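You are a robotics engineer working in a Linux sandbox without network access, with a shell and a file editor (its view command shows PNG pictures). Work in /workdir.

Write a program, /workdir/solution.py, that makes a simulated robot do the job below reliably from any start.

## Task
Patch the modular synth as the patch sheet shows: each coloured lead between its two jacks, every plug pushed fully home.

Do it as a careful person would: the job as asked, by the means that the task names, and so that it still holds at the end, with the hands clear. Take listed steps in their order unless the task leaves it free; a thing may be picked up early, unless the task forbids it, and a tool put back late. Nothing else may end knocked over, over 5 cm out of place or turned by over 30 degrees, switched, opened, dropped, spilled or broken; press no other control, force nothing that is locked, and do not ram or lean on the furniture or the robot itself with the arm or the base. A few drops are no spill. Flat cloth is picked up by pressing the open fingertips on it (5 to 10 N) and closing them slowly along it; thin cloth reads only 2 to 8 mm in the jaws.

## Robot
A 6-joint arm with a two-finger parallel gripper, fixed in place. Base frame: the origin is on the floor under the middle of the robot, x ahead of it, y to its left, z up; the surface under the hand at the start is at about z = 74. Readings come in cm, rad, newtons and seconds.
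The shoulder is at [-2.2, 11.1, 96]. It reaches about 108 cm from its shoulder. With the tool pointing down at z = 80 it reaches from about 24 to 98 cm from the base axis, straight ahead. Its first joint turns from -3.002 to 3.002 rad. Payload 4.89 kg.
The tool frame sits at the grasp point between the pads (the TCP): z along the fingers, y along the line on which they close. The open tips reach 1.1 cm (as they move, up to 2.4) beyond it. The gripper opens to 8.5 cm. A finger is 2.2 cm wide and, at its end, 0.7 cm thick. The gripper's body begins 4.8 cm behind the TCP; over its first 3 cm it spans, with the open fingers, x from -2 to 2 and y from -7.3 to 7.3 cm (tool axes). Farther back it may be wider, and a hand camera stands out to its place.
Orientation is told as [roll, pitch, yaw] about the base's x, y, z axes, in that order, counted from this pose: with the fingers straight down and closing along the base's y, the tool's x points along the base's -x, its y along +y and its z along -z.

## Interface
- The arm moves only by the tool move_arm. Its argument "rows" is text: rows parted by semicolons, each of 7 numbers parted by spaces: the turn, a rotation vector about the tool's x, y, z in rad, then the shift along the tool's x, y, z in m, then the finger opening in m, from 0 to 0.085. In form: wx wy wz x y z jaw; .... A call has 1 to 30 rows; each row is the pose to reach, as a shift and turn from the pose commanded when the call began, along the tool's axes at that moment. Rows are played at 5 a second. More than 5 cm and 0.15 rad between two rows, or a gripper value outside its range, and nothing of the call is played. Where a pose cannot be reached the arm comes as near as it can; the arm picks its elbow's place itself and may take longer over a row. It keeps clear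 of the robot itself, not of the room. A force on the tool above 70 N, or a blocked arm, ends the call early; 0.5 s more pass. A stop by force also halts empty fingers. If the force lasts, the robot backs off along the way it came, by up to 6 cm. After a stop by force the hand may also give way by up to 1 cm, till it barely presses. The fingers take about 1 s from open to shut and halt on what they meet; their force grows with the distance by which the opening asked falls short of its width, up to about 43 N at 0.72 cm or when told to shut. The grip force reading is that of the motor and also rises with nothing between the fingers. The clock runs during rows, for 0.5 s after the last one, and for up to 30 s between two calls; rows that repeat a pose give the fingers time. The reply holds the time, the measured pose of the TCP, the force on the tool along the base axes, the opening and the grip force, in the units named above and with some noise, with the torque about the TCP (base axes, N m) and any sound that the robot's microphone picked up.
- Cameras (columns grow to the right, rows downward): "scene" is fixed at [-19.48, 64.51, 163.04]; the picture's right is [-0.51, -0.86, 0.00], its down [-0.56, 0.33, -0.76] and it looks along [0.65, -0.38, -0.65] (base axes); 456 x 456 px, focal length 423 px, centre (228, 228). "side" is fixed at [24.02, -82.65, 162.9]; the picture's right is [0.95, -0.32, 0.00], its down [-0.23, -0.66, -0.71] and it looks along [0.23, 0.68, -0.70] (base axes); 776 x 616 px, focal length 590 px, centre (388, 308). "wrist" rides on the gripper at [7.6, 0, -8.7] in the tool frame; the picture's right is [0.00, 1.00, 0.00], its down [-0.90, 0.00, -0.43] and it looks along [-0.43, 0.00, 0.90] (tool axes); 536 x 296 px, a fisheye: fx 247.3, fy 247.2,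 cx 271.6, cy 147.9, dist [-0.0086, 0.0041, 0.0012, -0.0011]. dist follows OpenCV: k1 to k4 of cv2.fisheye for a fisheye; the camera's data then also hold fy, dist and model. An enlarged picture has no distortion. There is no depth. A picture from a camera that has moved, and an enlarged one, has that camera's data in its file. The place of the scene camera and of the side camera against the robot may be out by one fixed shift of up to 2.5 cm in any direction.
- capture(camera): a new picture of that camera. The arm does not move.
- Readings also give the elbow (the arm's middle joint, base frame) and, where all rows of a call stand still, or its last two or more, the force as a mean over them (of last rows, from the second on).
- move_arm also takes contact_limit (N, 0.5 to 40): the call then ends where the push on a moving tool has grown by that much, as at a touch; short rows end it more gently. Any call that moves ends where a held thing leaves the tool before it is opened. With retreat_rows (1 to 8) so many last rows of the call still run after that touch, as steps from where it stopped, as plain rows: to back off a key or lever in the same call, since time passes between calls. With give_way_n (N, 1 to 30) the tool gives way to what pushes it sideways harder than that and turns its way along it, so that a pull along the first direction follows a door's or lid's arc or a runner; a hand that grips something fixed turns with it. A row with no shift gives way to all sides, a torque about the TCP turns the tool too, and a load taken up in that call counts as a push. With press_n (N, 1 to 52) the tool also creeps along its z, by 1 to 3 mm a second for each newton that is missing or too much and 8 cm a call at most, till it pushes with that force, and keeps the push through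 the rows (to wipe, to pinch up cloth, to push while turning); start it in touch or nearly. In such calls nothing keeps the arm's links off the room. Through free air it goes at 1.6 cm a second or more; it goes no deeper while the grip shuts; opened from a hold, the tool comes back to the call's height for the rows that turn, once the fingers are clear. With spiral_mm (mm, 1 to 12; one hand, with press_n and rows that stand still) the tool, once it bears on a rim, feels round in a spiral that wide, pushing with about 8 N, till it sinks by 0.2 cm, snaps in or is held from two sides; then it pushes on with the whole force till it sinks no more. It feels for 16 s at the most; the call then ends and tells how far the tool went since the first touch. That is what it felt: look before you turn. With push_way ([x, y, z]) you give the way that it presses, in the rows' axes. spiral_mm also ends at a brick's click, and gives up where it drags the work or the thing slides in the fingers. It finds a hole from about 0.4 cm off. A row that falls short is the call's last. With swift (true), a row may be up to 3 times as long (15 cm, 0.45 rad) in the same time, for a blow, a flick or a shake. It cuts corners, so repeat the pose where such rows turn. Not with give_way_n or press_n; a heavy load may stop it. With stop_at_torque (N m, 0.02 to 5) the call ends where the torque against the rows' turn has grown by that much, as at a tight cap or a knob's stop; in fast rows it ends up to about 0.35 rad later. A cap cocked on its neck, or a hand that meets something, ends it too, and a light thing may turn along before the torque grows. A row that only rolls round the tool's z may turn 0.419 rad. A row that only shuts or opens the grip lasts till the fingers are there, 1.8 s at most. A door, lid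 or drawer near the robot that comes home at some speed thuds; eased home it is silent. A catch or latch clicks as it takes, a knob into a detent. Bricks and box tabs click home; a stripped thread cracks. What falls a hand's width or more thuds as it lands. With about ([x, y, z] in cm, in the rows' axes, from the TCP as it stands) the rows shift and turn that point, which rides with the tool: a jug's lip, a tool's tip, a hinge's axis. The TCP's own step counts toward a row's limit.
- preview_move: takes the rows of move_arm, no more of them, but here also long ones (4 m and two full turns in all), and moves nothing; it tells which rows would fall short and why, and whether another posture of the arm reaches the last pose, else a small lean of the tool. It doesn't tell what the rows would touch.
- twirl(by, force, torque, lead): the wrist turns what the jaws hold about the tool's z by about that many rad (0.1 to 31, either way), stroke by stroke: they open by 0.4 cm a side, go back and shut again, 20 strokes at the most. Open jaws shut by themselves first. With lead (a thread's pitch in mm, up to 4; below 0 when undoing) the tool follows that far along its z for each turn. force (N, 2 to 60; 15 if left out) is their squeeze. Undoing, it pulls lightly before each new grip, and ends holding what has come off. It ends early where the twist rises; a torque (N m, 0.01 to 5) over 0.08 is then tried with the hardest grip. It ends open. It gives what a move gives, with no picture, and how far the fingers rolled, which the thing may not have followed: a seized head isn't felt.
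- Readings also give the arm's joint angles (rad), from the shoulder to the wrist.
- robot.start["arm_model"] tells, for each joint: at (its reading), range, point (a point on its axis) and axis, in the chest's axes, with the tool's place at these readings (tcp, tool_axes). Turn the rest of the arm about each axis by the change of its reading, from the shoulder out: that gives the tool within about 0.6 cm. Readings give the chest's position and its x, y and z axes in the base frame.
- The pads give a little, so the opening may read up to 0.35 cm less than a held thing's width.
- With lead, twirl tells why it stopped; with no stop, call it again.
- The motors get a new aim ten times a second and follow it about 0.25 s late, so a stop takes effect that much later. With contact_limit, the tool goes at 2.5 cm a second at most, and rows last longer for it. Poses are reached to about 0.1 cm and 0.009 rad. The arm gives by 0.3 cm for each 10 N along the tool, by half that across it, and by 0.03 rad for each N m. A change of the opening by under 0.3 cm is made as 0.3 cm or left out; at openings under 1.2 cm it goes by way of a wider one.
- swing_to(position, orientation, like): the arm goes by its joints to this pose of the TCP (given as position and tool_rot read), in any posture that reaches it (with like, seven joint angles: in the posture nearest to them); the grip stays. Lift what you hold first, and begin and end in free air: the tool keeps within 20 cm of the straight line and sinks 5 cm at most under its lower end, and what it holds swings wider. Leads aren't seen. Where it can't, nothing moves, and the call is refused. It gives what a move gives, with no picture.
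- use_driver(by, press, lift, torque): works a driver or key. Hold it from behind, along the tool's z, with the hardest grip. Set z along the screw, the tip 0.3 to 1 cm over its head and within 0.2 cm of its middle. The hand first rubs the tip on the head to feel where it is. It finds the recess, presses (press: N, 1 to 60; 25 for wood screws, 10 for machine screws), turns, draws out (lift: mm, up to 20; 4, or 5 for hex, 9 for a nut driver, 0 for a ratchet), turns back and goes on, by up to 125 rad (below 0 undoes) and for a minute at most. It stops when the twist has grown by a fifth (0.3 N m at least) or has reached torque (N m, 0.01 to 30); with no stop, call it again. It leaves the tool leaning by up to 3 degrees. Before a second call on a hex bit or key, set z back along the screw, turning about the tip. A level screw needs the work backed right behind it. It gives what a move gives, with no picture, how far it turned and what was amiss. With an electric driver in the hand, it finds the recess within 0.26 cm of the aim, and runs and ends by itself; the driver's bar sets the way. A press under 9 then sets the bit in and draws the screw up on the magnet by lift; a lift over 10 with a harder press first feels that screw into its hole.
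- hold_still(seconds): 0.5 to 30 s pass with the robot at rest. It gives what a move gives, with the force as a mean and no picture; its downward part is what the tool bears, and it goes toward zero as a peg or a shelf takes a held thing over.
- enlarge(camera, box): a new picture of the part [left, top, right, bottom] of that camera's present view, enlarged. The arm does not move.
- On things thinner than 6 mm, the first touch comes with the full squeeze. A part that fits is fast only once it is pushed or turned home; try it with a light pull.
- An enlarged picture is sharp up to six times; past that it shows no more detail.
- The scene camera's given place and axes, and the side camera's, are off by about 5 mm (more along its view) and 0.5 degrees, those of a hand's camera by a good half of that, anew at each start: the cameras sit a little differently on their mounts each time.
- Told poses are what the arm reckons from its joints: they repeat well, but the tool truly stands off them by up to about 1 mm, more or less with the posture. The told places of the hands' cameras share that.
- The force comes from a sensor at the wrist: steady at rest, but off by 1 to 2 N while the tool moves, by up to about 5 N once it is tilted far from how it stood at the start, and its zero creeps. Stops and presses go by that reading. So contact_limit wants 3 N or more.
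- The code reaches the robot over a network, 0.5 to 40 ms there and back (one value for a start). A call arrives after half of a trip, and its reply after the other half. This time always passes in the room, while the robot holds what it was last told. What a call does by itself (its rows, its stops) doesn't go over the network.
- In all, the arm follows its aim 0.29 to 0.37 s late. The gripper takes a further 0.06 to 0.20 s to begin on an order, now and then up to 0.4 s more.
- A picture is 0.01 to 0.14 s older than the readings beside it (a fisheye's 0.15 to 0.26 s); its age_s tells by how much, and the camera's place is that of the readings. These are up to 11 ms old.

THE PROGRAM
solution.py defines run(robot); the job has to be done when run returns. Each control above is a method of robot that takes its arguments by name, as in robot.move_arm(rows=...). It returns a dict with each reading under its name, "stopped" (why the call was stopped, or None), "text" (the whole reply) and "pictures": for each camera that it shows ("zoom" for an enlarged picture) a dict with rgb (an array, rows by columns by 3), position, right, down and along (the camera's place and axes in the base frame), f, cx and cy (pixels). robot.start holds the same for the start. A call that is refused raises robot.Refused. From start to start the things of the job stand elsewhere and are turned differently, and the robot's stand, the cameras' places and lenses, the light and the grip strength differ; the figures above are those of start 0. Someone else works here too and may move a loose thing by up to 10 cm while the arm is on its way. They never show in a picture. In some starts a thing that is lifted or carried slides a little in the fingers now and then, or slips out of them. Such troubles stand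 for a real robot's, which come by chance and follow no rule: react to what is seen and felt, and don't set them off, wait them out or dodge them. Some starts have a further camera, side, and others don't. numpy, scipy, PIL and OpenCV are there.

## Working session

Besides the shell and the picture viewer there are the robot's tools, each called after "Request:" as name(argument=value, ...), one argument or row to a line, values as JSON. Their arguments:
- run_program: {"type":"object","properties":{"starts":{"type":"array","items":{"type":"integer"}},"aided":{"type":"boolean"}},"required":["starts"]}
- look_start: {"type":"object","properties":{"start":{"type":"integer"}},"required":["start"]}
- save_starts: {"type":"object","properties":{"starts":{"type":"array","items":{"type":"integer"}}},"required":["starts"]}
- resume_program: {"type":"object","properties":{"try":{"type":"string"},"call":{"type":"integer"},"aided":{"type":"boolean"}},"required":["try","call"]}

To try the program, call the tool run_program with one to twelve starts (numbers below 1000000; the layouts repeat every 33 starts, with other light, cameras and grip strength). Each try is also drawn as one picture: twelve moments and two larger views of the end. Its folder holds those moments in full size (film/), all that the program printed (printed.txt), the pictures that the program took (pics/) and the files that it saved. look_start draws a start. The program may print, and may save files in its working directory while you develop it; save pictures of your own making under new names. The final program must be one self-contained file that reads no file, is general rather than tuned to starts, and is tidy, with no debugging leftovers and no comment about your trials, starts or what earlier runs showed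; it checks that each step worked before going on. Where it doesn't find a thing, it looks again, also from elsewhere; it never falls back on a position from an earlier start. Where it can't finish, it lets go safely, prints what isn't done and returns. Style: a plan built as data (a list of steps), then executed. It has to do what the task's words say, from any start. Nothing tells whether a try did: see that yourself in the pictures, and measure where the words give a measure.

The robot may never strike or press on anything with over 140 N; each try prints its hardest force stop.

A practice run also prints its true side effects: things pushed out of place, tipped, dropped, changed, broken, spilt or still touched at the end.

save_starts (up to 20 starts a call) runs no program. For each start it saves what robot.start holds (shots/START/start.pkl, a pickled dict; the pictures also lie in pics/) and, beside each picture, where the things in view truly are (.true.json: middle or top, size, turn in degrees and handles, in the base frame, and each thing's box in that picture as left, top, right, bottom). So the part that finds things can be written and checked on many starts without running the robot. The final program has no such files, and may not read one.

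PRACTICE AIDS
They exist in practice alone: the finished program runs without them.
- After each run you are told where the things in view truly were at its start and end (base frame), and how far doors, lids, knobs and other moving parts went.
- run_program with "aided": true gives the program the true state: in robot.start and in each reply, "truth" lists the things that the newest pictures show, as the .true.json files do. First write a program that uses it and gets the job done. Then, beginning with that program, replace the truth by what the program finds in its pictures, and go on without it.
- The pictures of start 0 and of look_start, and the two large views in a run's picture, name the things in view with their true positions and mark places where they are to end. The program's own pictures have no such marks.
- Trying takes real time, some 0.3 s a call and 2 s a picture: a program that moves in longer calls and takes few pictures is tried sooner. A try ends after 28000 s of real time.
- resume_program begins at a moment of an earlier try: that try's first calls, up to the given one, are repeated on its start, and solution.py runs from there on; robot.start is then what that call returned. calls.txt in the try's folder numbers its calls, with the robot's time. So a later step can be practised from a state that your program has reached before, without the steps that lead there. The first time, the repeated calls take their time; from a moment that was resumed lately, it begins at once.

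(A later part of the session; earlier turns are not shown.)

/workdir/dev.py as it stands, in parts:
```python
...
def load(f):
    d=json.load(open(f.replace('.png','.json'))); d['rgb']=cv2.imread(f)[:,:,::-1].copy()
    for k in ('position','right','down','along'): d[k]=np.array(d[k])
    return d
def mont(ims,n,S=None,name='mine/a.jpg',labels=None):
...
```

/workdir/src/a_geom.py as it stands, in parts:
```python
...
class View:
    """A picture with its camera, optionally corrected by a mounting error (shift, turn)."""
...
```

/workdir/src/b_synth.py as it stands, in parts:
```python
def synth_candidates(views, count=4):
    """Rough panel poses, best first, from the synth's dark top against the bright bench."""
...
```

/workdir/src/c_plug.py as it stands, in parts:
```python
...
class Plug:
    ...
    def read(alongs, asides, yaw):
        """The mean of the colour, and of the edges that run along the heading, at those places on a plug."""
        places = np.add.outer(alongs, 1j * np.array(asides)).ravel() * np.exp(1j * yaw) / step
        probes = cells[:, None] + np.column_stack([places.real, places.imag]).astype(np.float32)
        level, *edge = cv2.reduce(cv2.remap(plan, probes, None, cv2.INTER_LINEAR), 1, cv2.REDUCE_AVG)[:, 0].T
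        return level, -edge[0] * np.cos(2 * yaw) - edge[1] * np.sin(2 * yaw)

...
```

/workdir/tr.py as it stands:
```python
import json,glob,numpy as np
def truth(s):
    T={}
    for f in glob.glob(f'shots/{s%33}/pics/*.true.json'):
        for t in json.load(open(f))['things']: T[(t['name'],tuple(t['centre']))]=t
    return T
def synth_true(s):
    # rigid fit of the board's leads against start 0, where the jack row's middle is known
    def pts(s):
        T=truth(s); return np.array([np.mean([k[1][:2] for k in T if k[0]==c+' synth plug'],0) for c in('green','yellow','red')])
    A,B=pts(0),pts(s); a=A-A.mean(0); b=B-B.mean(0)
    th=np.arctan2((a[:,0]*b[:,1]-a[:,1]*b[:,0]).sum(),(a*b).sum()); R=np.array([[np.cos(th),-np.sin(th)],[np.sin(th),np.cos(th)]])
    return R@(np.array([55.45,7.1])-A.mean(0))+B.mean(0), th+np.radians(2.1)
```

View /workdir/mine/a.jpg

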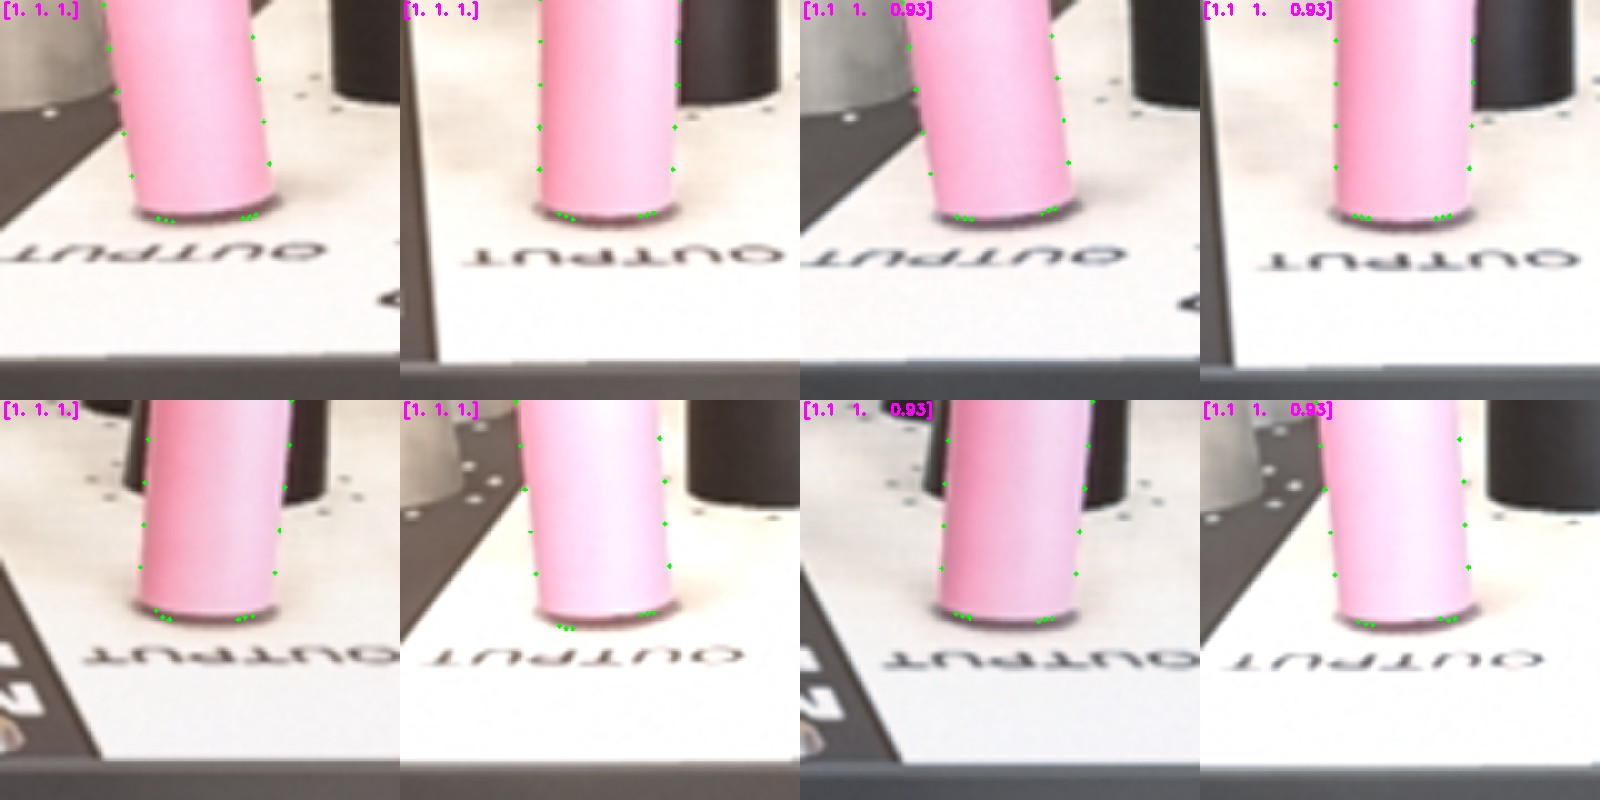

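Request:
run_program(
  starts=[91,82,105,108,111,113,114,116,119,121,122,125],
)

```text
start 91: the program ran to its end; ended at 1447 s after 677 calls; force stops 0; side effects: none; picture: runs/024_start91/film.png
truly, at the start (base frame, cm): blue synth lead middle [7.6, 64.4, 74.2]; blue synth plug middle [12.1, 73.9, 74.5], turned 100.0 degrees; blue synth plug middle [15.5, 71.4, 74.5], turned 11.0 degrees; yellow synth lead middle [85.8, 10.6, 75.1]; yellow synth plug middle [91.6, 19.4, 75.4], turned 1.0 degrees; yellow synth plug middle [94.6, 16.4, 75.4], turned -32.0 degrees; green synth lead middle [29.8, 66.3, 75.1]; green synth plug middle [35.6, 75.1, 75.4], turned 127.0 degrees; green synth plug middle [38.6, 72.2, 75.4], turned -13.0 degrees; red synth lead middle [49.9, 26.3, 75.1]; red synth plug middle [41.1, 32.1, 75.4], turned -153.0 degrees; red synth plug middle [44.0, 35.1, 75.4], turned -148.0 degrees; orange synth lead middle [102.7, -4.4, 74.2]; orange synth plug middle [107.2, 5.1, 74.5], turned 4.0 degrees; orange synth plug middle [110.6, 2.5, 74.5], turned -25.0 degrees; purple synth lead middle [27.5, 48.5, 75.1]
truly, at the end (base frame, cm): blue synth lead middle [38.7, 41.3, 82.5]; blue synth plug middle [47.8, 45.1, 84.7], turned -45.0 degrees; blue synth plug middle [42.1, 50.7, 84.7], turned -20.0 degrees; yellow synth lead middle [48.2, 36.0, 84.0]; yellow synth plug middle [44.0, 48.8, 84.7], turned -35.0 degrees; yellow synth plug middle [61.0, 32.1, 84.7], turned 135.0 degrees; green synth lead middle [45.8, 35.5, 83.0]; green synth plug middle [57.2, 35.8, 84.7], turned -45.0 degrees; green synth plug middle [45.9, 46.9, 84.7], turned 128.0 degrees; red synth lead middle [48.0, 33.1, 80.8]; red synth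 plug middle [51.6, 41.4, 84.7], turned 132.0 degrees; red synth plug middle [55.3, 37.7, 84.7], turned 136.0 degrees; orange synth lead middle [55.6, 24.7, 82.7]; orange synth plug middle [64.8, 28.4, 84.7], turned 130.0 degrees; orange synth plug middle [59.1, 34.0, 84.7], turned 135.0 degrees; purple synth lead middle [58.5, 23.3, 80.6]
All plugs are home.

start 82: the program ran to its end; ended at 1434 s after 667 calls; force stops 0; side effects: none; picture: runs/024_start82/film.png
truly, at the start (base frame, cm): blue synth lead middle [10.5, 85.8, 74.2]; blue synth plug middle [14.9, 95.3, 74.5], turned 98.0 degrees; blue synth plug middle [18.3, 92.9, 74.5], turned 54.0 degrees; yellow synth lead middle [88.8, 21.6, 75.1]; yellow synth plug middle [94.6, 30.4, 75.4], turned 1.0 degrees; yellow synth plug middle [97.5, 27.4, 75.4], turned -32.0 degrees; green synth lead middle [32.9, 77.5, 75.1]; green synth plug middle [38.7, 86.2, 75.4], turned 126.0 degrees; green synth plug middle [41.7, 83.3, 75.4], turned -13.0 degrees; red synth lead middle [52.9, 37.3, 75.1]; red synth plug middle [44.1, 43.2, 75.4], turned -153.0 degrees; red synth plug middle [47.1, 46.1, 75.4], turned -148.0 degrees; orange synth lead middle [97.3, 4.6, 74.2]; orange synth plug middle [104.2, 12.4, 74.5], turned -12.0 degrees; orange synth plug middle [106.7, 9.0, 74.5], turned -41.0 degrees; purple synth lead middle [30.6, 59.7, 75.1]
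truly, at the end (base frame, cm): blue synth lead middle [41.7, 52.6, 82.5]; blue synth plug middle [50.8, 56.3, 84.7], turned -44.0 degrees; blue synth plug middle [45.2, 61.9, 84.7], turned 133.0 degrees; yellow synth lead middle [51.5, 47.6, 83.7]; yellow synth plug middle [47.0, 60.0, 84.7], turned 134.0 degrees; yellow synth plug middle [63.8, 43.2, 84.7], turned 135.0 degrees; green synth lead middle [48.9, 46.8, 82.8]; green synth plug middle [60.1, 46.9, 84.7], turned -46.0 degrees; green synth plug middle [48.9, 58.1, 84.7], turned -45.0 degrees; red synth lead middle [50.9, 44.3, 80.5]; red synth plug middle [54.5, 52.5, 84.7], turned 132.0 degrees; red synth plug middle [58.2, 48.8, 84.7], turned 135.0 degrees; orange synth lead middle [58.5, 36.0, 82.1]; orange synth plug middle [67.6, 39.4, 84.7], turned 134.0 degrees; orange synth plug middle [62.0, 45.0, 84.7], turned 135.0 degrees; purple synth lead middle [61.4, 33.7, 80.8]
All plugs are home.

start 105: the program ran to its end; ended at 1527 s after 697 calls; force stops 0; side effects: none; picture: runs/024_start105/film.png
truly, at the start (base frame, cm): blue synth lead middle [15.5, 70.3, 74.2]; blue synth plug middle [20.2, 79.6, 74.5], turned 95.0 degrees; blue synth plug middle [23.5, 77.0, 74.5], turned 52.0 degrees; yellow synth lead middle [81.7, 7.5, 75.1]; yellow synth plug middle [87.5, 16.2, 75.4], turned 1.0 degrees; yellow synth plug middle [90.5, 13.3, 75.4], turned -32.0 degrees; green synth lead middle [25.8, 63.3, 75.1]; green synth plug middle [31.6, 72.1, 75.4], turned 126.0 degrees; green synth plug middle [34.6, 69.1, 75.4], turned -13.0 degrees; red synth lead middle [45.8, 23.2, 75.1]; red synth plug middle [37.0, 29.0, 75.4], turned -153.0 degrees; red synth plug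 middle [40.0, 32.0, 75.4], turned -148.0 degrees; orange synth lead middle [82.6, -13.8, 74.2]; orange synth plug middle [91.2, -7.8, 74.5], turned -25.0 degrees; orange synth plug middle [92.9, -11.6, 74.5], turned -54.0 degrees; purple synth lead middle [23.5, 45.5, 75.1]
truly, at the end (base frame, cm): blue synth lead middle [34.6, 38.5, 82.6]; blue synth plug middle [43.8, 42.2, 84.7], turned -46.0 degrees; blue synth plug middle [38.2, 47.7, 84.7], turned 133.0 degrees; yellow synth lead middle [44.6, 33.4, 83.9]; yellow synth plug middle [40.0, 45.9, 84.7], turned 135.0 degrees; yellow synth plug middle [56.9, 29.1, 84.7], turned 135.0 degrees; green synth lead middle [42.0, 32.7, 82.3]; green synth plug middle [53.2, 32.8, 84.7], turned -44.0 degrees; green synth plug middle [41.9, 44.0, 84.7], turned 91.0 degrees; red synth lead middle [44.1, 30.2, 80.6]; red synth plug middle [47.5, 38.4, 84.7], turned 130.0 degrees; red synth plug middle [51.3, 34.7, 84.7], turned 135.0 degrees; orange synth lead middle [51.3, 21.8, 82.7]; orange synth plug middle [60.7, 25.4, 84.7], turned 131.0 degrees; orange synth plug middle [55.0, 30.9, 84.7], turned 135.0 degrees; purple synth lead middle [54.3, 19.4, 81.2]
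All plugs are home.

start 108: the program ran to its end; ended at 1435 s after 663 calls; force stops 0; side effects: none; picture: runs/024_start108/film.png
truly, at the start (base frame, cm): blue synth lead middle [2.9, 67.7, 74.2]; blue synth plug middle [7.0, 77.4, 74.5], turned 99.0 degrees; blue synth plug middle [10.4, 75.0, 74.5], turned 56.0 degrees; yellow synth lead middle [78.2, 11.0, 75.1]; yellow synth plug middle [84.0, 19.8, 75.4], turned 2.0 degrees; yellow synth plug middle [86.9, 16.8, 75.4], turned -32.0 degrees; green synth lead middle [22.2, 66.9, 75.1]; green synth plug middle [28.1, 75.6, 75.4], turned 126.0 degrees; green synth plug middle [31.1, 72.7, 75.4], turned -14.0 degrees; red synth lead middle [42.3, 26.7, 75.1]; red synth plug middle [33.5, 32.6, 75.4], turned -153.0 degrees; red synth plug middle [36.5, 35.5, 75.4], turned -148.0 degrees; orange synth lead middle [75.3, -4.4, 74.2]; orange synth plug middle [84.1, 1.3, 74.5], turned -24.0 degrees; orange synth plug middle [85.6, -2.6, 74.5], turned -55.0 degrees; purple synth lead middle [20.0, 49.1, 75.1]
truly, at the end (base frame, cm): blue synth lead middle [31.0, 41.8, 82.5]; blue synth plug middle [40.0, 45.6, 84.7], turned -44.0 degrees; blue synth plug middle [34.3, 51.2, 84.7], turned -39.0 degrees; yellow synth lead middle [40.8, 36.9, 83.8]; yellow synth plug middle [36.2, 49.3, 84.7], turned 131.0 degrees; yellow synth plug middle [53.1, 32.6, 84.7], turned 135.0 degrees; green synth lead middle [38.2, 36.1, 82.8]; green synth plug middle [49.4, 36.3, 84.7], turned -45.0 degrees; green synth plug middle [38.1, 47.5, 84.7], turned -44.0 degrees; red synth lead middle [40.3, 33.6, 80.5]; red synth plug middle [43.8, 41.9, 84.7], turned 129.0 degrees; red synth plug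 middle [47.5, 38.2, 84.7], turned 136.0 degrees; orange synth lead middle [47.6, 25.1, 82.7]; orange synth plug middle [56.9, 28.8, 84.7], turned -43.0 degrees; orange synth plug middle [51.3, 34.4, 84.7], turned 135.0 degrees; purple synth lead middle [50.6, 23.5, 80.6]
All plugs are home.

start 111: the program ran to its end; ended at 1464 s after 693 calls; force stops 1, the hardest at 70 N; side effects: none; picture: runs/024_start111/film.png
truly, at the start (base frame, cm): blue synth lead middle [0.4, 74.2, 74.2]; blue synth plug middle [8.0, 81.4, 74.5], turned 75.0 degrees; blue synth plug middle [10.2, 77.8, 74.5], turned 32.0 degrees; yellow synth lead middle [75.3, 7.5, 75.1]; yellow synth plug middle [80.9, 16.4, 75.4], turned 1.0 degrees; yellow synth plug middle [83.9, 13.5, 75.4], turned -31.0 degrees; green synth lead middle [18.5, 62.5, 75.1]; green synth plug middle [24.2, 71.3, 75.4], turned 127.0 degrees; green synth plug middle [27.2, 68.4, 75.4], turned -12.0 degrees; red synth lead middle [39.1, 22.7, 75.1]; red synth plug middle [30.3, 28.4, 75.4], turned -152.0 degrees; red synth plug middle [33.2, 31.4, 75.4], turned -147.0 degrees; orange synth lead middle [79.4, -11.4, 74.2]; orange synth plug middle [85.0, -2.6, 74.5], turned -3.0 degrees; orange synth plug middle [88.0, -5.5, 74.5], turned -32.0 degrees; purple synth lead middle [16.5, 44.7, 75.1]
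truly, at the end (base frame, cm): blue synth lead middle [27.7, 37.7, 82.1]; blue synth plug middle [36.5, 41.5, 84.7], turned -44.0 degrees; blue synth plug middle [30.8, 47.0, 84.7], turned -28.0 degrees; yellow synth lead middle [37.1, 32.4, 82.8]; yellow synth plug middle [49.9, 28.6, 84.7], turned -44.0 degrees; yellow synth plug middle [32.8, 45.1, 84.7], turned 132.0 degrees; green synth lead middle [34.9, 31.8, 82.6]; green synth plug middle [46.1, 32.3, 84.7], turned -44.0 degrees; green synth plug middle [34.7, 43.3, 84.7], turned -38.0 degrees; red synth lead middle [37.0, 29.5, 80.7]; red synth plug middle [40.4, 37.8, 84.7], turned 127.0 degrees; red synth plug middle [44.1, 34.1, 84.7], turned 136.0 degrees; orange synth lead middle [44.5, 21.2, 82.4]; orange synth plug middle [53.7, 24.9, 84.7], turned 126.0 degrees; orange synth plug middle [48.0, 30.4, 84.7], turned 136.0 degrees; purple synth lead middle [47.5, 18.8, 81.1]
All plugs are home.

start 113: the program ran to its end; ended at 1459 s after 669 calls; force stops 0; side effects: none; picture: runs/024_start113/film.png
truly, at the start (base frame, cm): blue synth lead middle [15.3, 77.6, 74.2]; blue synth plug middle [16.8, 88.0, 74.5], turned 114.0 degrees; blue synth plug middle [20.8, 86.6, 74.5], turned 71.0 degrees; yellow synth lead middle [78.6, 11.5, 75.1]; yellow synth plug middle [84.3, 20.3, 75.4], turned 1.0 degrees; yellow synth plug middle [87.3, 17.4, 75.4], turned -31.0 degrees; green synth lead middle [21.9, 66.5, 75.1]; green synth plug middle [27.6, 75.4, 75.4], turned 127.0 degrees; green synth plug middle [30.6, 72.5, 75.4], turned -12.0 degrees; red synth lead middle [42.5, 26.7, 75.1]; red synth plug middle [33.6, 32.4, 75.4], turned -153.0 degrees; red synth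 plug middle [36.5, 35.4, 75.4], turned -147.0 degrees; orange synth lead middle [91.6, -0.1, 74.2]; orange synth plug middle [98.8, 7.5, 74.5], turned -13.0 degrees; orange synth plug middle [101.2, 4.1, 74.5], turned -43.0 degrees; purple synth lead middle [19.9, 48.7, 75.1]
truly, at the end (base frame, cm): blue synth lead middle [31.0, 41.6, 82.7]; blue synth plug middle [40.2, 45.6, 84.7], turned -43.0 degrees; blue synth plug middle [34.4, 51.0, 84.7], turned 135.0 degrees; yellow synth lead middle [41.2, 36.9, 83.9]; yellow synth plug middle [36.3, 49.2, 84.7], turned 135.0 degrees; yellow synth plug middle [53.6, 32.8, 84.7], turned 136.0 degrees; green synth lead middle [38.6, 36.1, 82.3]; green synth plug middle [49.7, 36.4, 84.7], turned -43.0 degrees; green synth plug middle [38.3, 47.4, 84.7], turned 126.0 degrees; red synth lead middle [40.7, 33.6, 80.6]; red synth plug middle [44.0, 41.9, 84.7], turned 130.0 degrees; red synth plug middle [47.8, 38.2, 84.7], turned 136.0 degrees; orange synth lead middle [48.2, 25.2, 82.8]; orange synth plug middle [57.4, 29.1, 84.7], turned 135.0 degrees; orange synth plug middle [51.7, 34.6, 84.7], turned 137.0 degrees; purple synth lead middle [51.2, 23.8, 80.6]
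All plugs are home.

start 114: the program ran to its end; ended at 1496 s after 674 calls; force stops 0; side effects: none; picture: runs/024_start114/film.png
truly, at the start (base frame, cm): blue synth lead middle [18.1, 81.3, 74.2]; blue synth plug middle [17.9, 91.6, 74.5], turned 146.0 degrees; blue synth plug middle [22.1, 91.2, 74.5], turned 104.0 degrees; yellow synth lead middle [74.7, 14.5, 75.1]; yellow synth plug middle [80.4, 23.3, 75.4], turned 3.0 degrees; yellow synth plug middle [83.4, 20.3, 75.4], turned -31.0 degrees; green synth lead middle [18.7, 70.4, 75.1]; green synth plug middle [24.6, 79.2, 75.4], turned 125.0 degrees; green synth plug middle [27.5, 76.2, 75.4], turned -11.0 degrees; red synth lead middle [38.7, 30.3, 75.1]; red synth plug middle [30.0, 36.1, 75.4], turned -152.0 degrees; red synth plug middle [32.9, 39.1, 75.4], turned -147.0 degrees; orange synth lead middle [72.5, -6.1, 74.2]; orange synth plug middle [74.5, 4.2, 74.5], turned 19.0 degrees; orange synth plug middle [78.4, 2.5, 74.5], turned -11.0 degrees; purple synth lead middle [16.4, 52.6, 75.1]
truly, at the end (base frame, cm): blue synth lead middle [27.7, 45.5, 82.6]; blue synth plug middle [36.7, 49.3, 84.7], turned -45.0 degrees; blue synth plug middle [31.1, 54.9, 84.7], turned 134.0 degrees; yellow synth lead middle [37.5, 40.5, 83.7]; yellow synth plug middle [33.0, 53.0, 84.7], turned 133.0 degrees; yellow synth plug middle [49.8, 36.2, 84.7], turned -62.0 degrees; green synth lead middle [34.9, 39.8, 82.9]; green synth plug middle [46.1, 40.0, 84.7], turned -46.0 degrees; green synth plug middle [34.9, 51.2, 84.7], turned -44.0 degrees; red synth lead middle [37.0, 37.4, 80.5]; red synth plug middle [40.5, 45.5, 84.7], turned 130.0 degrees; red synth plug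 middle [44.2, 41.8, 84.7], turned 135.0 degrees; orange synth lead middle [44.2, 28.9, 82.6]; orange synth plug middle [53.6, 32.4, 84.7], turned 132.0 degrees; orange synth plug middle [48.0, 38.1, 84.7], turned 135.0 degrees; purple synth lead middle [47.2, 26.5, 81.2]
All plugs are home.

start 116: the program ran to its end; ended at 1491 s after 683 calls; force stops 0; side effects: none; picture: runs/024_start116/film.png
truly, at the start (base frame, cm): blue synth lead middle [1.3, 79.4, 74.2]; blue synth plug middle [6.6, 88.4, 74.5], turned 91.0 degrees; blue synth plug middle [9.7, 85.6, 74.5], turned 48.0 degrees; yellow synth lead middle [81.7, 21.6, 75.1]; yellow synth plug middle [87.5, 30.4, 75.4], turned 10.0 degrees; yellow synth plug middle [90.5, 27.4, 75.4], turned -29.0 degrees; green synth lead middle [25.8, 77.5, 75.1]; green synth plug middle [31.6, 86.2, 75.4], turned 126.0 degrees; green synth plug middle [34.6, 83.3, 75.4], turned -13.0 degrees; red synth lead middle [45.8, 37.4, 75.1]; red synth plug middle [37.0, 43.2, 75.4], turned -154.0 degrees; red synth plug middle [40.0, 46.1, 75.4], turned -149.0 degrees; orange synth lead middle [79.7, 8.3, 74.2]; orange synth plug middle [89.0, 13.4, 74.5], turned -44.0 degrees; orange synth plug middle [90.0, 9.3, 74.5], turned -66.0 degrees; purple synth lead middle [23.5, 59.7, 75.1]
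truly, at the end (base frame, cm): blue synth lead middle [34.6, 52.5, 82.8]; blue synth plug middle [43.7, 56.3, 84.7], turned -45.0 degrees; blue synth plug middle [38.1, 61.9, 84.7], turned 134.0 degrees; yellow synth lead middle [44.5, 47.5, 83.9]; yellow synth plug middle [40.0, 60.0, 84.7], turned 134.0 degrees; yellow synth plug middle [56.8, 43.2, 84.7], turned 135.0 degrees; green synth lead middle [42.0, 46.8, 82.4]; green synth plug middle [53.1, 46.9, 84.7], turned -44.0 degrees; green synth plug middle [41.9, 58.1, 84.7], turned 101.0 degrees; red synth lead middle [44.0, 44.4, 80.6]; red synth plug middle [47.5, 52.5, 84.7], turned 131.0 degrees; red synth plug middle [51.2, 48.8, 84.7], turned 135.0 degrees; orange synth lead middle [51.2, 36.0, 82.7]; orange synth plug middle [60.6, 39.4, 84.7], turned 133.0 degrees; orange synth plug middle [55.0, 45.0, 84.7], turned 136.0 degrees; purple synth lead middle [54.3, 33.5, 81.2]
All plugs are home.

start 119: the program ran to its end; ended at 24 s after 38 calls; force stops 0; side effects: none; picture: runs/024_start119/film.png
truly, at the start (base frame, cm): blue synth lead middle [10.5, 85.8, 74.2]; blue synth plug middle [14.0, 95.7, 74.5], turned 103.0 degrees; blue synth plug middle [17.6, 93.5, 74.5], turned 59.0 degrees; yellow synth lead middle [74.7, 21.6, 75.1]; yellow synth plug middle [80.4, 30.4, 75.4], turned 1.0 degrees; yellow synth plug middle [83.4, 27.4, 75.4], turned -32.0 degrees; green synth lead middle [18.7, 77.5, 75.1]; green synth plug middle [24.6, 86.2, 75.4], turned 126.0 degrees; green synth plug middle [27.5, 83.3, 75.4], turned -13.0 degrees; red synth lead middle [38.7, 37.3, 75.1]; red synth plug middle [30.0, 43.2, 75.4], turned -153.0 degrees; red synth plug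 middle [32.9, 46.1, 75.4], turned -148.0 degrees; orange synth lead middle [81.3, -3.6, 74.2]; orange synth plug middle [87.0, 5.3, 74.5], turned -3.0 degrees; orange synth plug middle [90.0, 2.4, 74.5], turned -32.0 degrees; purple synth lead middle [16.4, 59.7, 75.1]
truly, at the end (base frame, cm): blue synth lead middle [10.5, 85.8, 74.2]; blue synth plug middle [14.0, 95.7, 74.5], turned 103.0 degrees; blue synth plug middle [17.6, 93.5, 74.5], turned 59.0 degrees; yellow synth lead middle [74.7, 21.6, 75.1]; yellow synth plug middle [80.4, 30.4, 75.4], turned 1.0 degrees; yellow synth plug middle [83.4, 27.4, 75.4], turned -32.0 degrees; green synth lead middle [18.7, 77.5, 75.1]; green synth plug middle [24.6, 86.2, 75.4], turned 126.0 degrees; green synth plug middle [27.5, 83.3, 75.4], turned -13.0 degrees; red synth lead middle [38.7, 37.3, 75.1]; red synth plug middle [30.0, 43.2, 75.4], turned -153.0 degrees; red synth plug middle [32.9, 46.1, 75.4], turned -148.0 degrees; orange synth lead middle [81.3, -3.6, 74.2]; orange synth plug middle [87.0, 5.3, 74.5], turned -3.0 degrees; orange synth plug middle [90.0, 2.4, 74.5], turned -32.0 degrees; purple synth lead middle [16.4, 59.7, 75.1]
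find the synth: the synth was not found
Not done: find the synth; read the patch sheet; look over the leads

start 121: the program ran to its end; ended at 1486 s after 696 calls; force stops 0; side effects: none; picture: runs/024_start121/film.png
truly, at the start (base frame, cm): blue synth lead middle [-10.5, 76.7, 74.2]; blue synth plug middle [-2.8, 83.9, 74.5], turned 75.0 degrees; blue synth plug middle [-0.6, 80.3, 74.5], turned 32.0 degrees; yellow synth lead middle [75.0, 14.1, 75.1]; yellow synth plug middle [80.9, 22.8, 75.4], turned 1.0 degrees; yellow synth plug middle [83.8, 19.8, 75.4], turned -33.0 degrees; green synth lead middle [20.0, 70.9, 75.1]; green synth plug middle [26.0, 79.6, 75.4], turned 125.0 degrees; green synth plug middle [28.9, 76.6, 75.4], turned -15.0 degrees; red synth lead middle [39.4, 30.5, 75.1]; red synth plug middle [30.7, 36.4, 75.4], turned -154.0 degrees; red synth plug middle [33.7, 39.4, 75.4], turned -149.0 degrees; orange synth lead middle [72.3, -1.1, 74.2]; orange synth plug middle [82.1, 2.8, 74.5], turned -35.0 degrees; orange synth plug middle [82.8, -1.3, 74.5], turned -67.0 degrees; purple synth lead middle [17.4, 53.2, 75.1]
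truly, at the end (base frame, cm): blue synth lead middle [28.5, 45.7, 82.4]; blue synth plug middle [37.6, 49.3, 84.7], turned -46.0 degrees; blue synth plug middle [32.1, 55.0, 84.7], turned 121.0 degrees; yellow synth lead middle [37.4, 39.8, 83.4]; yellow synth plug middle [50.5, 36.0, 84.7], turned -46.0 degrees; yellow synth plug middle [33.9, 53.1, 84.7], turned 134.0 degrees; green synth lead middle [35.8, 39.9, 82.3]; green synth plug middle [46.8, 39.8, 84.7], turned -46.0 degrees; green synth plug middle [35.8, 51.2, 84.7], turned -21.0 degrees; red synth lead middle [37.7, 37.3, 80.6]; red synth plug middle [41.3, 45.5, 84.7], turned 113.0 degrees; red synth plug middle [45.0, 41.7, 84.7], turned 134.0 degrees; orange synth lead middle [45.0, 29.0, 82.0]; orange synth plug middle [54.2, 32.2, 84.7], turned 131.0 degrees; orange synth plug middle [48.7, 37.9, 84.7], turned 134.0 degrees; purple synth lead middle [48.0, 26.5, 80.9]
All plugs are home.

start 122: the program ran to its end; ended at 1421 s after 663 calls; force stops 0; side effects: none; picture: runs/024_start122/film.png
truly, at the start (base frame, cm): blue synth lead middle [-2.4, 71.4, 74.2]; blue synth plug middle [7.5, 75.0, 74.5], turned -76.0 degrees; blue synth plug middle [8.1, 70.8, 74.5], turned -77.0 degrees; yellow synth lead middle [81.7, 7.5, 75.1]; yellow synth plug middle [87.5, 16.2, 75.4], turned 1.0 degrees; yellow synth plug middle [90.5, 13.3, 75.4], turned -32.0 degrees; green synth lead middle [25.8, 63.3, 75.1]; green synth plug middle [31.6, 72.1, 75.4], turned 126.0 degrees; green synth plug middle [34.6, 69.1, 75.4], turned -13.0 degrees; red synth lead middle [45.8, 23.2, 75.1]; red synth plug middle [37.0, 29.0, 75.4], turned -153.0 degrees; red synth plug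 middle [40.0, 32.0, 75.4], turned -148.0 degrees; orange synth lead middle [93.1, -4.7, 74.2]; orange synth plug middle [101.9, 1.0, 74.5], turned -27.0 degrees; orange synth plug middle [103.5, -2.9, 74.5], turned -57.0 degrees; purple synth lead middle [23.5, 45.5, 75.1]
truly, at the end (base frame, cm): blue synth lead middle [34.6, 38.3, 82.3]; blue synth plug middle [43.7, 42.0, 84.7], turned -45.0 degrees; blue synth plug middle [38.1, 47.6, 84.7], turned 132.0 degrees; yellow synth lead middle [43.7, 32.5, 83.1]; yellow synth plug middle [56.9, 28.9, 84.7], turned -44.0 degrees; yellow synth plug middle [40.0, 45.7, 84.7], turned 135.0 degrees; green synth lead middle [42.7, 33.2, 82.1]; green synth plug middle [41.9, 43.8, 84.7], turned 134.0 degrees; green synth plug middle [53.1, 32.6, 84.7], turned 134.0 degrees; red synth lead middle [44.0, 30.0, 80.6]; red synth plug middle [47.5, 38.2, 84.7], turned 133.0 degrees; red synth plug middle [51.2, 34.5, 84.7], turned 135.0 degrees; orange synth lead middle [51.4, 21.8, 82.1]; orange synth plug middle [60.6, 25.2, 84.7], turned 134.0 degrees; orange synth plug middle [55.0, 30.8, 84.7], turned 134.0 degrees; purple synth lead middle [54.5, 19.3, 80.9]
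All plugs are home.

start 125: the program ran to its end; ended at 1441 s after 668 calls; force stops 0; side effects: none; picture: runs/024_start125/film.png
truly, at the start (base frame, cm): blue synth lead middle [2.0, 87.2, 74.2]; blue synth plug middle [10.6, 93.2, 74.5], turned 67.0 degrees; blue synth plug middle [12.2, 89.3, 74.5], turned 23.0 degrees; yellow synth lead middle [81.7, 28.7, 75.1]; yellow synth plug middle [87.5, 37.5, 75.4], turned 10.0 degrees; yellow synth plug middle [90.5, 34.5, 75.4], turned -29.0 degrees; green synth lead middle [25.8, 84.5, 75.1]; green synth plug middle [31.6, 93.3, 75.4], turned 126.0 degrees; green synth plug middle [34.6, 90.3, 75.4], turned -13.0 degrees; red synth lead middle [45.8, 44.4, 75.1]; red synth plug middle [37.0, 50.2, 75.4], turned -154.0 degrees; red synth plug middle [40.0, 53.2, 75.4], turned -149.0 degrees; orange synth lead middle [85.9, 22.2, 74.2]; orange synth plug middle [94.5, 28.3, 74.5], turned -34.0 degrees; orange synth plug middle [96.0, 24.4, 74.5], turned -58.0 degrees; purple synth lead middle [23.5, 66.7, 75.1]
truly, at the end (base frame, cm): blue synth lead middle [34.4, 59.6, 82.8]; blue synth plug middle [43.6, 63.4, 84.7], turned -46.0 degrees; blue synth plug middle [38.0, 69.0, 84.7], turned 133.0 degrees; yellow synth lead middle [44.3, 54.6, 83.9]; yellow synth plug middle [39.9, 67.1, 84.7], turned 134.0 degrees; yellow synth plug middle [56.7, 50.3, 84.7], turned 135.0 degrees; green synth lead middle [42.6, 54.8, 82.0]; green synth plug middle [41.8, 65.3, 84.7], turned 128.0 degrees; green synth plug middle [53.0, 54.1, 84.7], turned 134.0 degrees; red synth lead middle [43.9, 51.5, 80.5]; red synth plug middle [47.4, 59.7, 84.7], turned 132.0 degrees; red synth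 plug middle [51.1, 55.9, 84.7], turned 135.0 degrees; orange synth lead middle [51.1, 43.0, 82.7]; orange synth plug middle [60.5, 46.6, 84.7], turned -44.0 degrees; orange synth plug middle [54.9, 52.2, 84.7], turned 134.0 degrees; purple synth lead middle [54.0, 40.7, 81.2]
All plugs are home.
```

```bash
cd /workdir; cut -c1-600 runs/024_start119/log.txt | head -30; echo; grep -n -i "trouble\|SHORT\|FAILED\|unplug\|rake\|haul" runs/024_start*/log.txt | grep -v start119 | cut -c1-400; echo; grep -h "FINAL" runs/024_start*/log.txt | sed 's/\[[0-9]* //g; s/\]//g'; grep -h "^cast" runs/024_start*/log.txt | tr '\n' ' '; head -20 runs/024_start119/calls.txt; ls runs/024_start111 runs/024_start119/pics
```

```text
SHORT [4.23 43.32 126.95] [-1.33 41.36 127.00] clock: 4.7
position: [4.23, 43.32, 126.95]
tool_rot: [0.004, -0.189, 1.288]
wrist_force: [0.0, 0.6, 0.2]
ft_torque: [-0.09, 0.03, -0.01]
grip_width: 8.53
grip_force: 0.0
joint angles: [1.295, -0.251, 0.0, 1.518, 1.456, 1.567, 0.009]
elbow: [2.49, -10.01, 137.21]
out of reach, approached as far as the arm can: row 10 (row 10: the arm would meet the robot's body; short by 0.5 cm and 0.035 rad)
joint
SHORT [4.43 43.25 126.87] [33.01 36.59 101.47] clock: 5.9
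position: [4.43, 43.25, 126.87]
tool_rot: [-0.004, -0.192, 1.288]
wrist_force: [-0.2, 0.2, 0.5]
ft_torque: [-0.06, 0.01, -0.02]
grip_width: 8.53
grip_force: 0.1
joint angles: [1.295, -0.255, 0.0, 1.525, 1.463, 1.574, 0.007]
elbow: [2.41, -10.11, 137.08]
out of reach, approached as far as the arm can: row 1 (row 1: the arm would meet the robot's body; short by 3.7 cm and 0.07 rad)
joints
# 0 row 5.90 call 5
SHORT [4.52 43.27 126.78] [28.09 31.85 102.44] clock: 6.9
position: [4.52, 43.27, 126.78]
tool_rot: [-0.004, -0.192, 1.288]
wrist_force: [-0.7, 0.2, 0.2]
ft_torque: [-0.04, -0.07, -0.01]
grip_width: 8.53
grip_force: 0.0

runs/024_start91/log.txt:234:rake -34.00 stopped in row 13: the force on the tool changed by as much as was asked; the commanded pose now lies on the row's line, as far along as the tool got [0.02 -0.03 -0.03]
runs/024_start91/log.txt:235:raked 15.62 None
runs/024_start91/log.txt:236:# 79 raked 1209.80 call 551

FINAL -0.02 -0.02 -0.00 -0.01 -0.01 0.02 0.00 -0.00 0.00 0.03 0.01 0.01 -0.00 -0.01
FINAL 0.01 0.02 0.00 -0.00 0.01 0.01 -0.00 -0.00 0.01 0.01 -0.00 0.02 0.02 0.01
FINAL 0.01 0.00 0.00 0.01 0.01 -0.01 -0.02 -0.02 -0.01 -0.00 -0.01 -0.01 0.00 -0.00
FINAL 0.01 0.01 0.01 0.01 0.01 0.01 -0.00 0.00 0.01 0.02 0.01 0.02 0.02 0.00
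FINAL -0.00 0.01 -0.00 -0.02 -0.01 -0.00 0.01 0.01 -0.00 -0.01 0.01 0.02 0.02 0.01
FINAL 0.02 0.04 0.01 -0.01 0.03 0.03 0.01 0.02 -0.00 -0.01 0.02 0.00 0.01 -0.01
FINAL -0.02 0.00 0.02 -0.00 -0.01 0.04 -0.00 0.00 -0.01 -0.03 0.02 0.01 -0.00 -0.01
FINAL -0.02 -0.01 -0.02 -0.03 -0.01 0.01 -0.01 -0.00 0.02 -0.00 -0.01 -0.01 -0.01 -0.02
FINAL 0.00 0.01 0.01 0.00 -0.00 -0.00 0.02 0.01 0.01 0.01 -0.00 0.01 0.01 0.00
FINAL -0.01 0.01 -0.01 -0.02 -0.00 0.01 0.00 0.01 0.02 0.01 -0.00 -0.01 -0.01 -0.02
FINAL 0.01 -0.01 -0.01 0.00 0.00 0.02 0.00 -0.01 -0.00 -0.00 0.00 0.02 0.02 0.01
cast [1.00 1.00 1.06] cast [0.97 1.00 1.04] cast [0.96 1.00 1.06] cast [1.08 1.00 0.97] cast [1.07 1.00 0.89] cast [1.05 1.00 0.90] cast [1.08 1.00 0.86] cast [1.10 1.00 0.93] cast [1.04 1.00 0.99] cast [1.13 1.00 0.92] cast [0.80 1.00 1.18] 1 1.8 s move_arm
2 4.7 s move_arm
3 4.8 s capture
4 5.9 s move_arm
5 5.9 s enlarge
6 6.9 s move_arm
7 7.0 s enlarge
8 7.9 s move_arm
9 8.0 s capture
10 9.2 s move_arm
11 9.2 s enlarge
12 10.2 s move_arm
13 10.2 s enlarge
14 11.2 s move_arm
15 11.2 s enlarge
16 12.2 s move_arm
17 12.2 s enlarge
18 13.2 s move_arm
19 13.2 s capture
20 14.4 s move_arm
runs/024_start111:
calls.txt
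film
film.png
kept.pkl
log.txt
pics
printed.txt
solution.py

runs/024_start119/pics:
000_scene.json
000_scene.png
000_side.json
000_side.png
000_wrist.json
000_wrist.png
003_wrist.json
003_wrist.png
006_zoom.json
006_zoom.png
008_zoom.json
008_zoom.png
010_wrist.json
010_wrist.png
012_zoom.json
012_zoom.png
014_zoom.json
014_zoom.png
017_zoom.json
017_zoom.png
019_zoom.json
019_zoom.png
021_wrist.json
021_wrist.png
023_zoom.json
023_zoom.png
025_zoom.json
025_zoom.png
028_zoom.json
028_zoom.png
030_zoom.json
030_zoom.png
032_wrist.json
032_wrist.png
034_zoom.json
034_zoom.png
036_zoom.json
036_zoom.png
039_zoom.json
039_zoom.png
041_zoom.json
041_zoom.png
```

View /workdir/runs/024_start119/film.png

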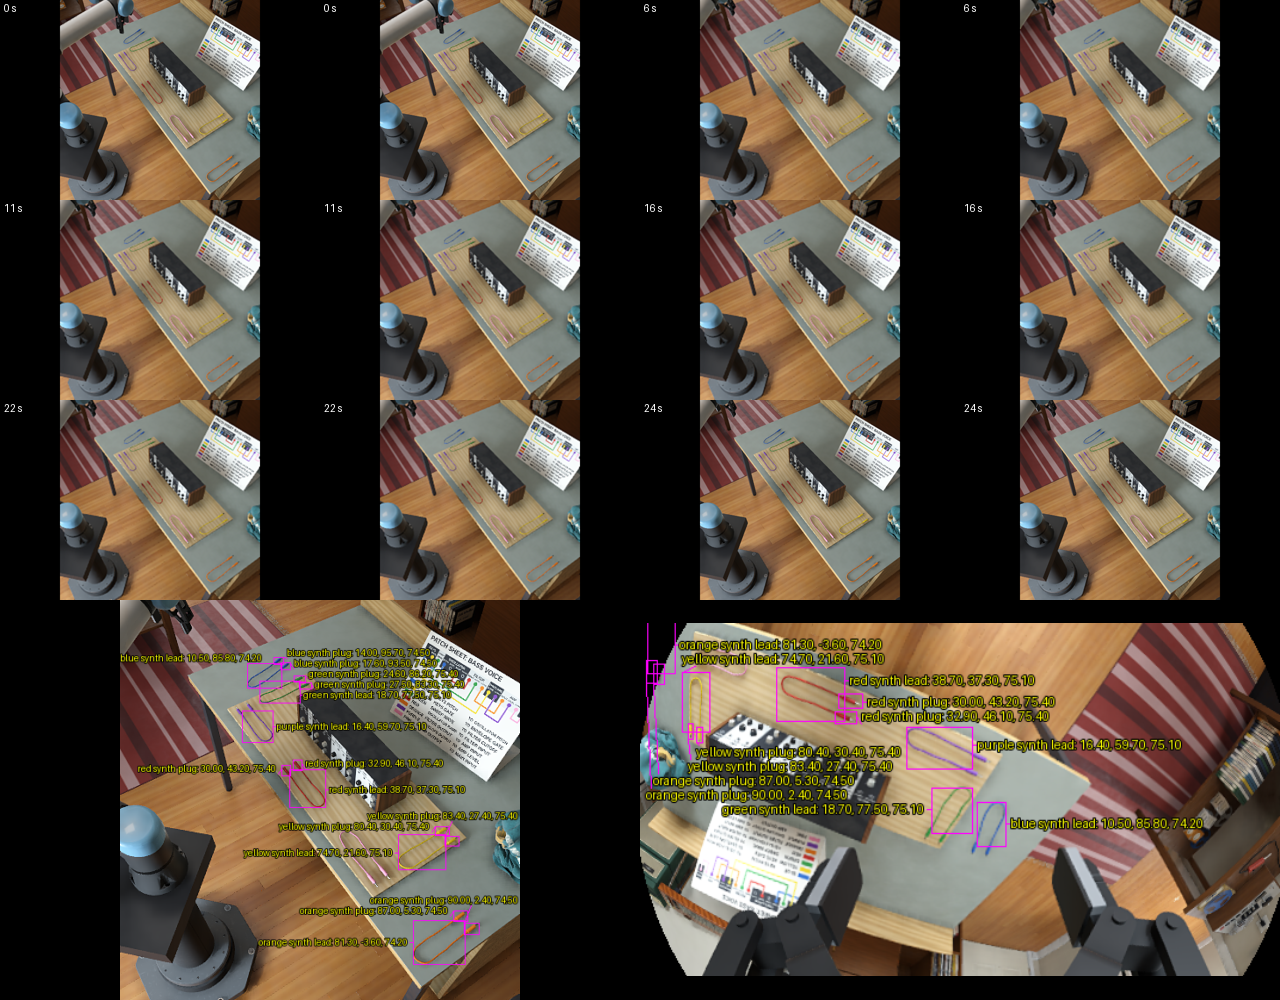

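```bash
cd /workdir && awk '{print $4,$5,$6}' runs/024_start111/calls.txt | sort | uniq -c; cut -c1-200 runs/024_start111/log.txt | head -60; cat > t13.py <<'EOF'
exec(open('dev.py').read())
V=[View(load(f'runs/024_start119/pics/000_{c}.png')) for c in ('scene','side')]
for p in synth_candidates(V): print(p.middle,np.degrees(p.yaw))
mont([v.rgb for v in V],2)
EOF
python3 t13.py
```

```text
      1 capture  
    150 enlarge  
    542 move_arm  
# 0 row 9.20 call 5
panel [45.39 33.48 84.64] 45.92 0.10 [16 6 6 6 7 6 6 6 7]
cast [0.96 1.00 1.06]
# 1 ref 30.70 call 21
{'blue': [0, 3], 'yellow': [1, 10], 'green': [2, 8], 'red': [5, 7], 'orange': [9, 12], 'purple': [11, 13], 'pink': [14, 15]}
# 2 wide 39.10 call 26
# 3 wide 54.00 call 28
# 4 wide 67.20 call 30
survey [purple 0.61 [-38.59 14.32]] [green 0.55 [-41.55 -12.66]] [blue 0.50 [-60.07 -7.98]] [pink 0.64 [38.58 14.31]] [red 0.72 [-7.29 10.07]] [orange 0.67 [57.56 -1.40]] [yellow 0.53 [37.32 -12.53]]
# 5 wide 77.30 call 32
# 6 nearpink 85.20 call 36
pink [[38.69 14.32 -9.34] [-89.97 -0.16] [1.00 1.00]] [[38.70 10.11 -9.38] [-90.00 -0.29] [1.00 1.00]]
option 0.00 0
option 0.00 0
# 7 lastpink 90.80 call 39
last look [1.00] [1.00 1.00 1.00] [-0.07 0.13 0.24] [0.01 0.00 0.01] 0.86
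pinch False [0.02 -0.00 -0.01]
width 0.94 [-1.60 0.00 2.02] [-1.00 -0.00 0.00]
# 8 pre 114.00 call 47
panel moved [0.03 0.03] -0.01
# 9 heldpink 114.00 call 48
slip [0.05 0.00] -0.44 2
enter 0.00 1.56:0,-0.1,-0 1.24:0,0.0,-0 1.05:1,0.2,-0 0.91:1,2.4,0 0.63:1,3.4,0
width 0.94 [-1.57 -0.00 1.91] [-1.00 -0.00 0.00]
press 15 0.65:-1,5.2,1 0.46:-1,7.6,2 0.29:-1,10.6,0 0.09:1,10.5,0 -0.09:0,8.1,-0 -0.23:0,8.4,2
# 10 check 164.30 call 73
panel moved [0.03 -0.15] 0.13
GAP 15 [15 -0.00]
# 11 wide 170.00 call 76
# 12 nearpink 178.10 call 80
pink [[44.82 9.14 -9.96] [-71.86 -13.12] [1.00 1.00]]
option 0.00 0
# 13 lastpink 183.90 call 83
last look [1.00] [1.00 1.00 1.00] [0.01 0.04 0.17] [0.00 0.01 0.00] 0.17
pinch True [0.06 0.06 -0.11]
width 0.91 [-1.55 0.00 1.99] [-1.00 0.00 0.00]
# 14 pre 211.80 call 89
panel moved [-0.02 0.03] -0.06
# 15 heldpink 211.80 call 90
slip [-0.02 -0.02] -1.40 2
enter 0.00 1.54:-0,-0.2,0 1.35:0,-0.2,0 1.05:0,0.5,0 0.87:0,2.8,1 0.64:1,2.7,-2
width 0.91 [-1.69 0.00 1.95] [-1.00 -0.00 0.00]
press 14 0.58:-0,6.5,2 0.34:1,8.7,2 0.10:1,8.0,1 -0.11:1,4.9,-1 -0.15:0,12.0,2
# 16 check 257.80 call 114
panel moved [-0.02 -0.06] 0.11
GAP 14 [14 -0.00] [15 -0.00]
# 17 wide 264.30 call 117
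# 18 nearpurple 271.70 call 121
purple [[-38.79 14.26 -9.28] [89.48 0.09] [1.00 1.00]] [[-38.77 10.07 -9.27] [89.89 0.44] [1.00 1.00]]
option 0.00 0
option 0.00 0
# 19 lastpurple 277.60 call 124
last look [0.79] [1.00 1.00 1.00] [-0.08 0.07 -0.05] [0.00 -0.00 -0.01] -0.50
pinch True [-0.02 0.01 -0.07]
width 0.94 [-1.52 0.00 2.04] [-1.00 0.00 0.00]
# 20 pre 302.70 call 132
panel moved [0.00 0.00] -0.03
# 21 heldpurple 302.70 call 133
slip [0.10 0.01] -0.53 2
enter 0.00 1.59:1,-0.1,-0 1.25:0,0.3,0 1.09:1,2.4,2 0.95:1,5.4,1 0.68:1,5.1,0 0.57:1,8.9,1
[-12.66987298  71.5         84.7       ] 150.0
[46.403301   49.52670815 84.7       ] 44.0
[-20.66987298  58.5         84.7       ] 150.0
[-6.36408073 86.12696703 84.7       ] 158.0
```

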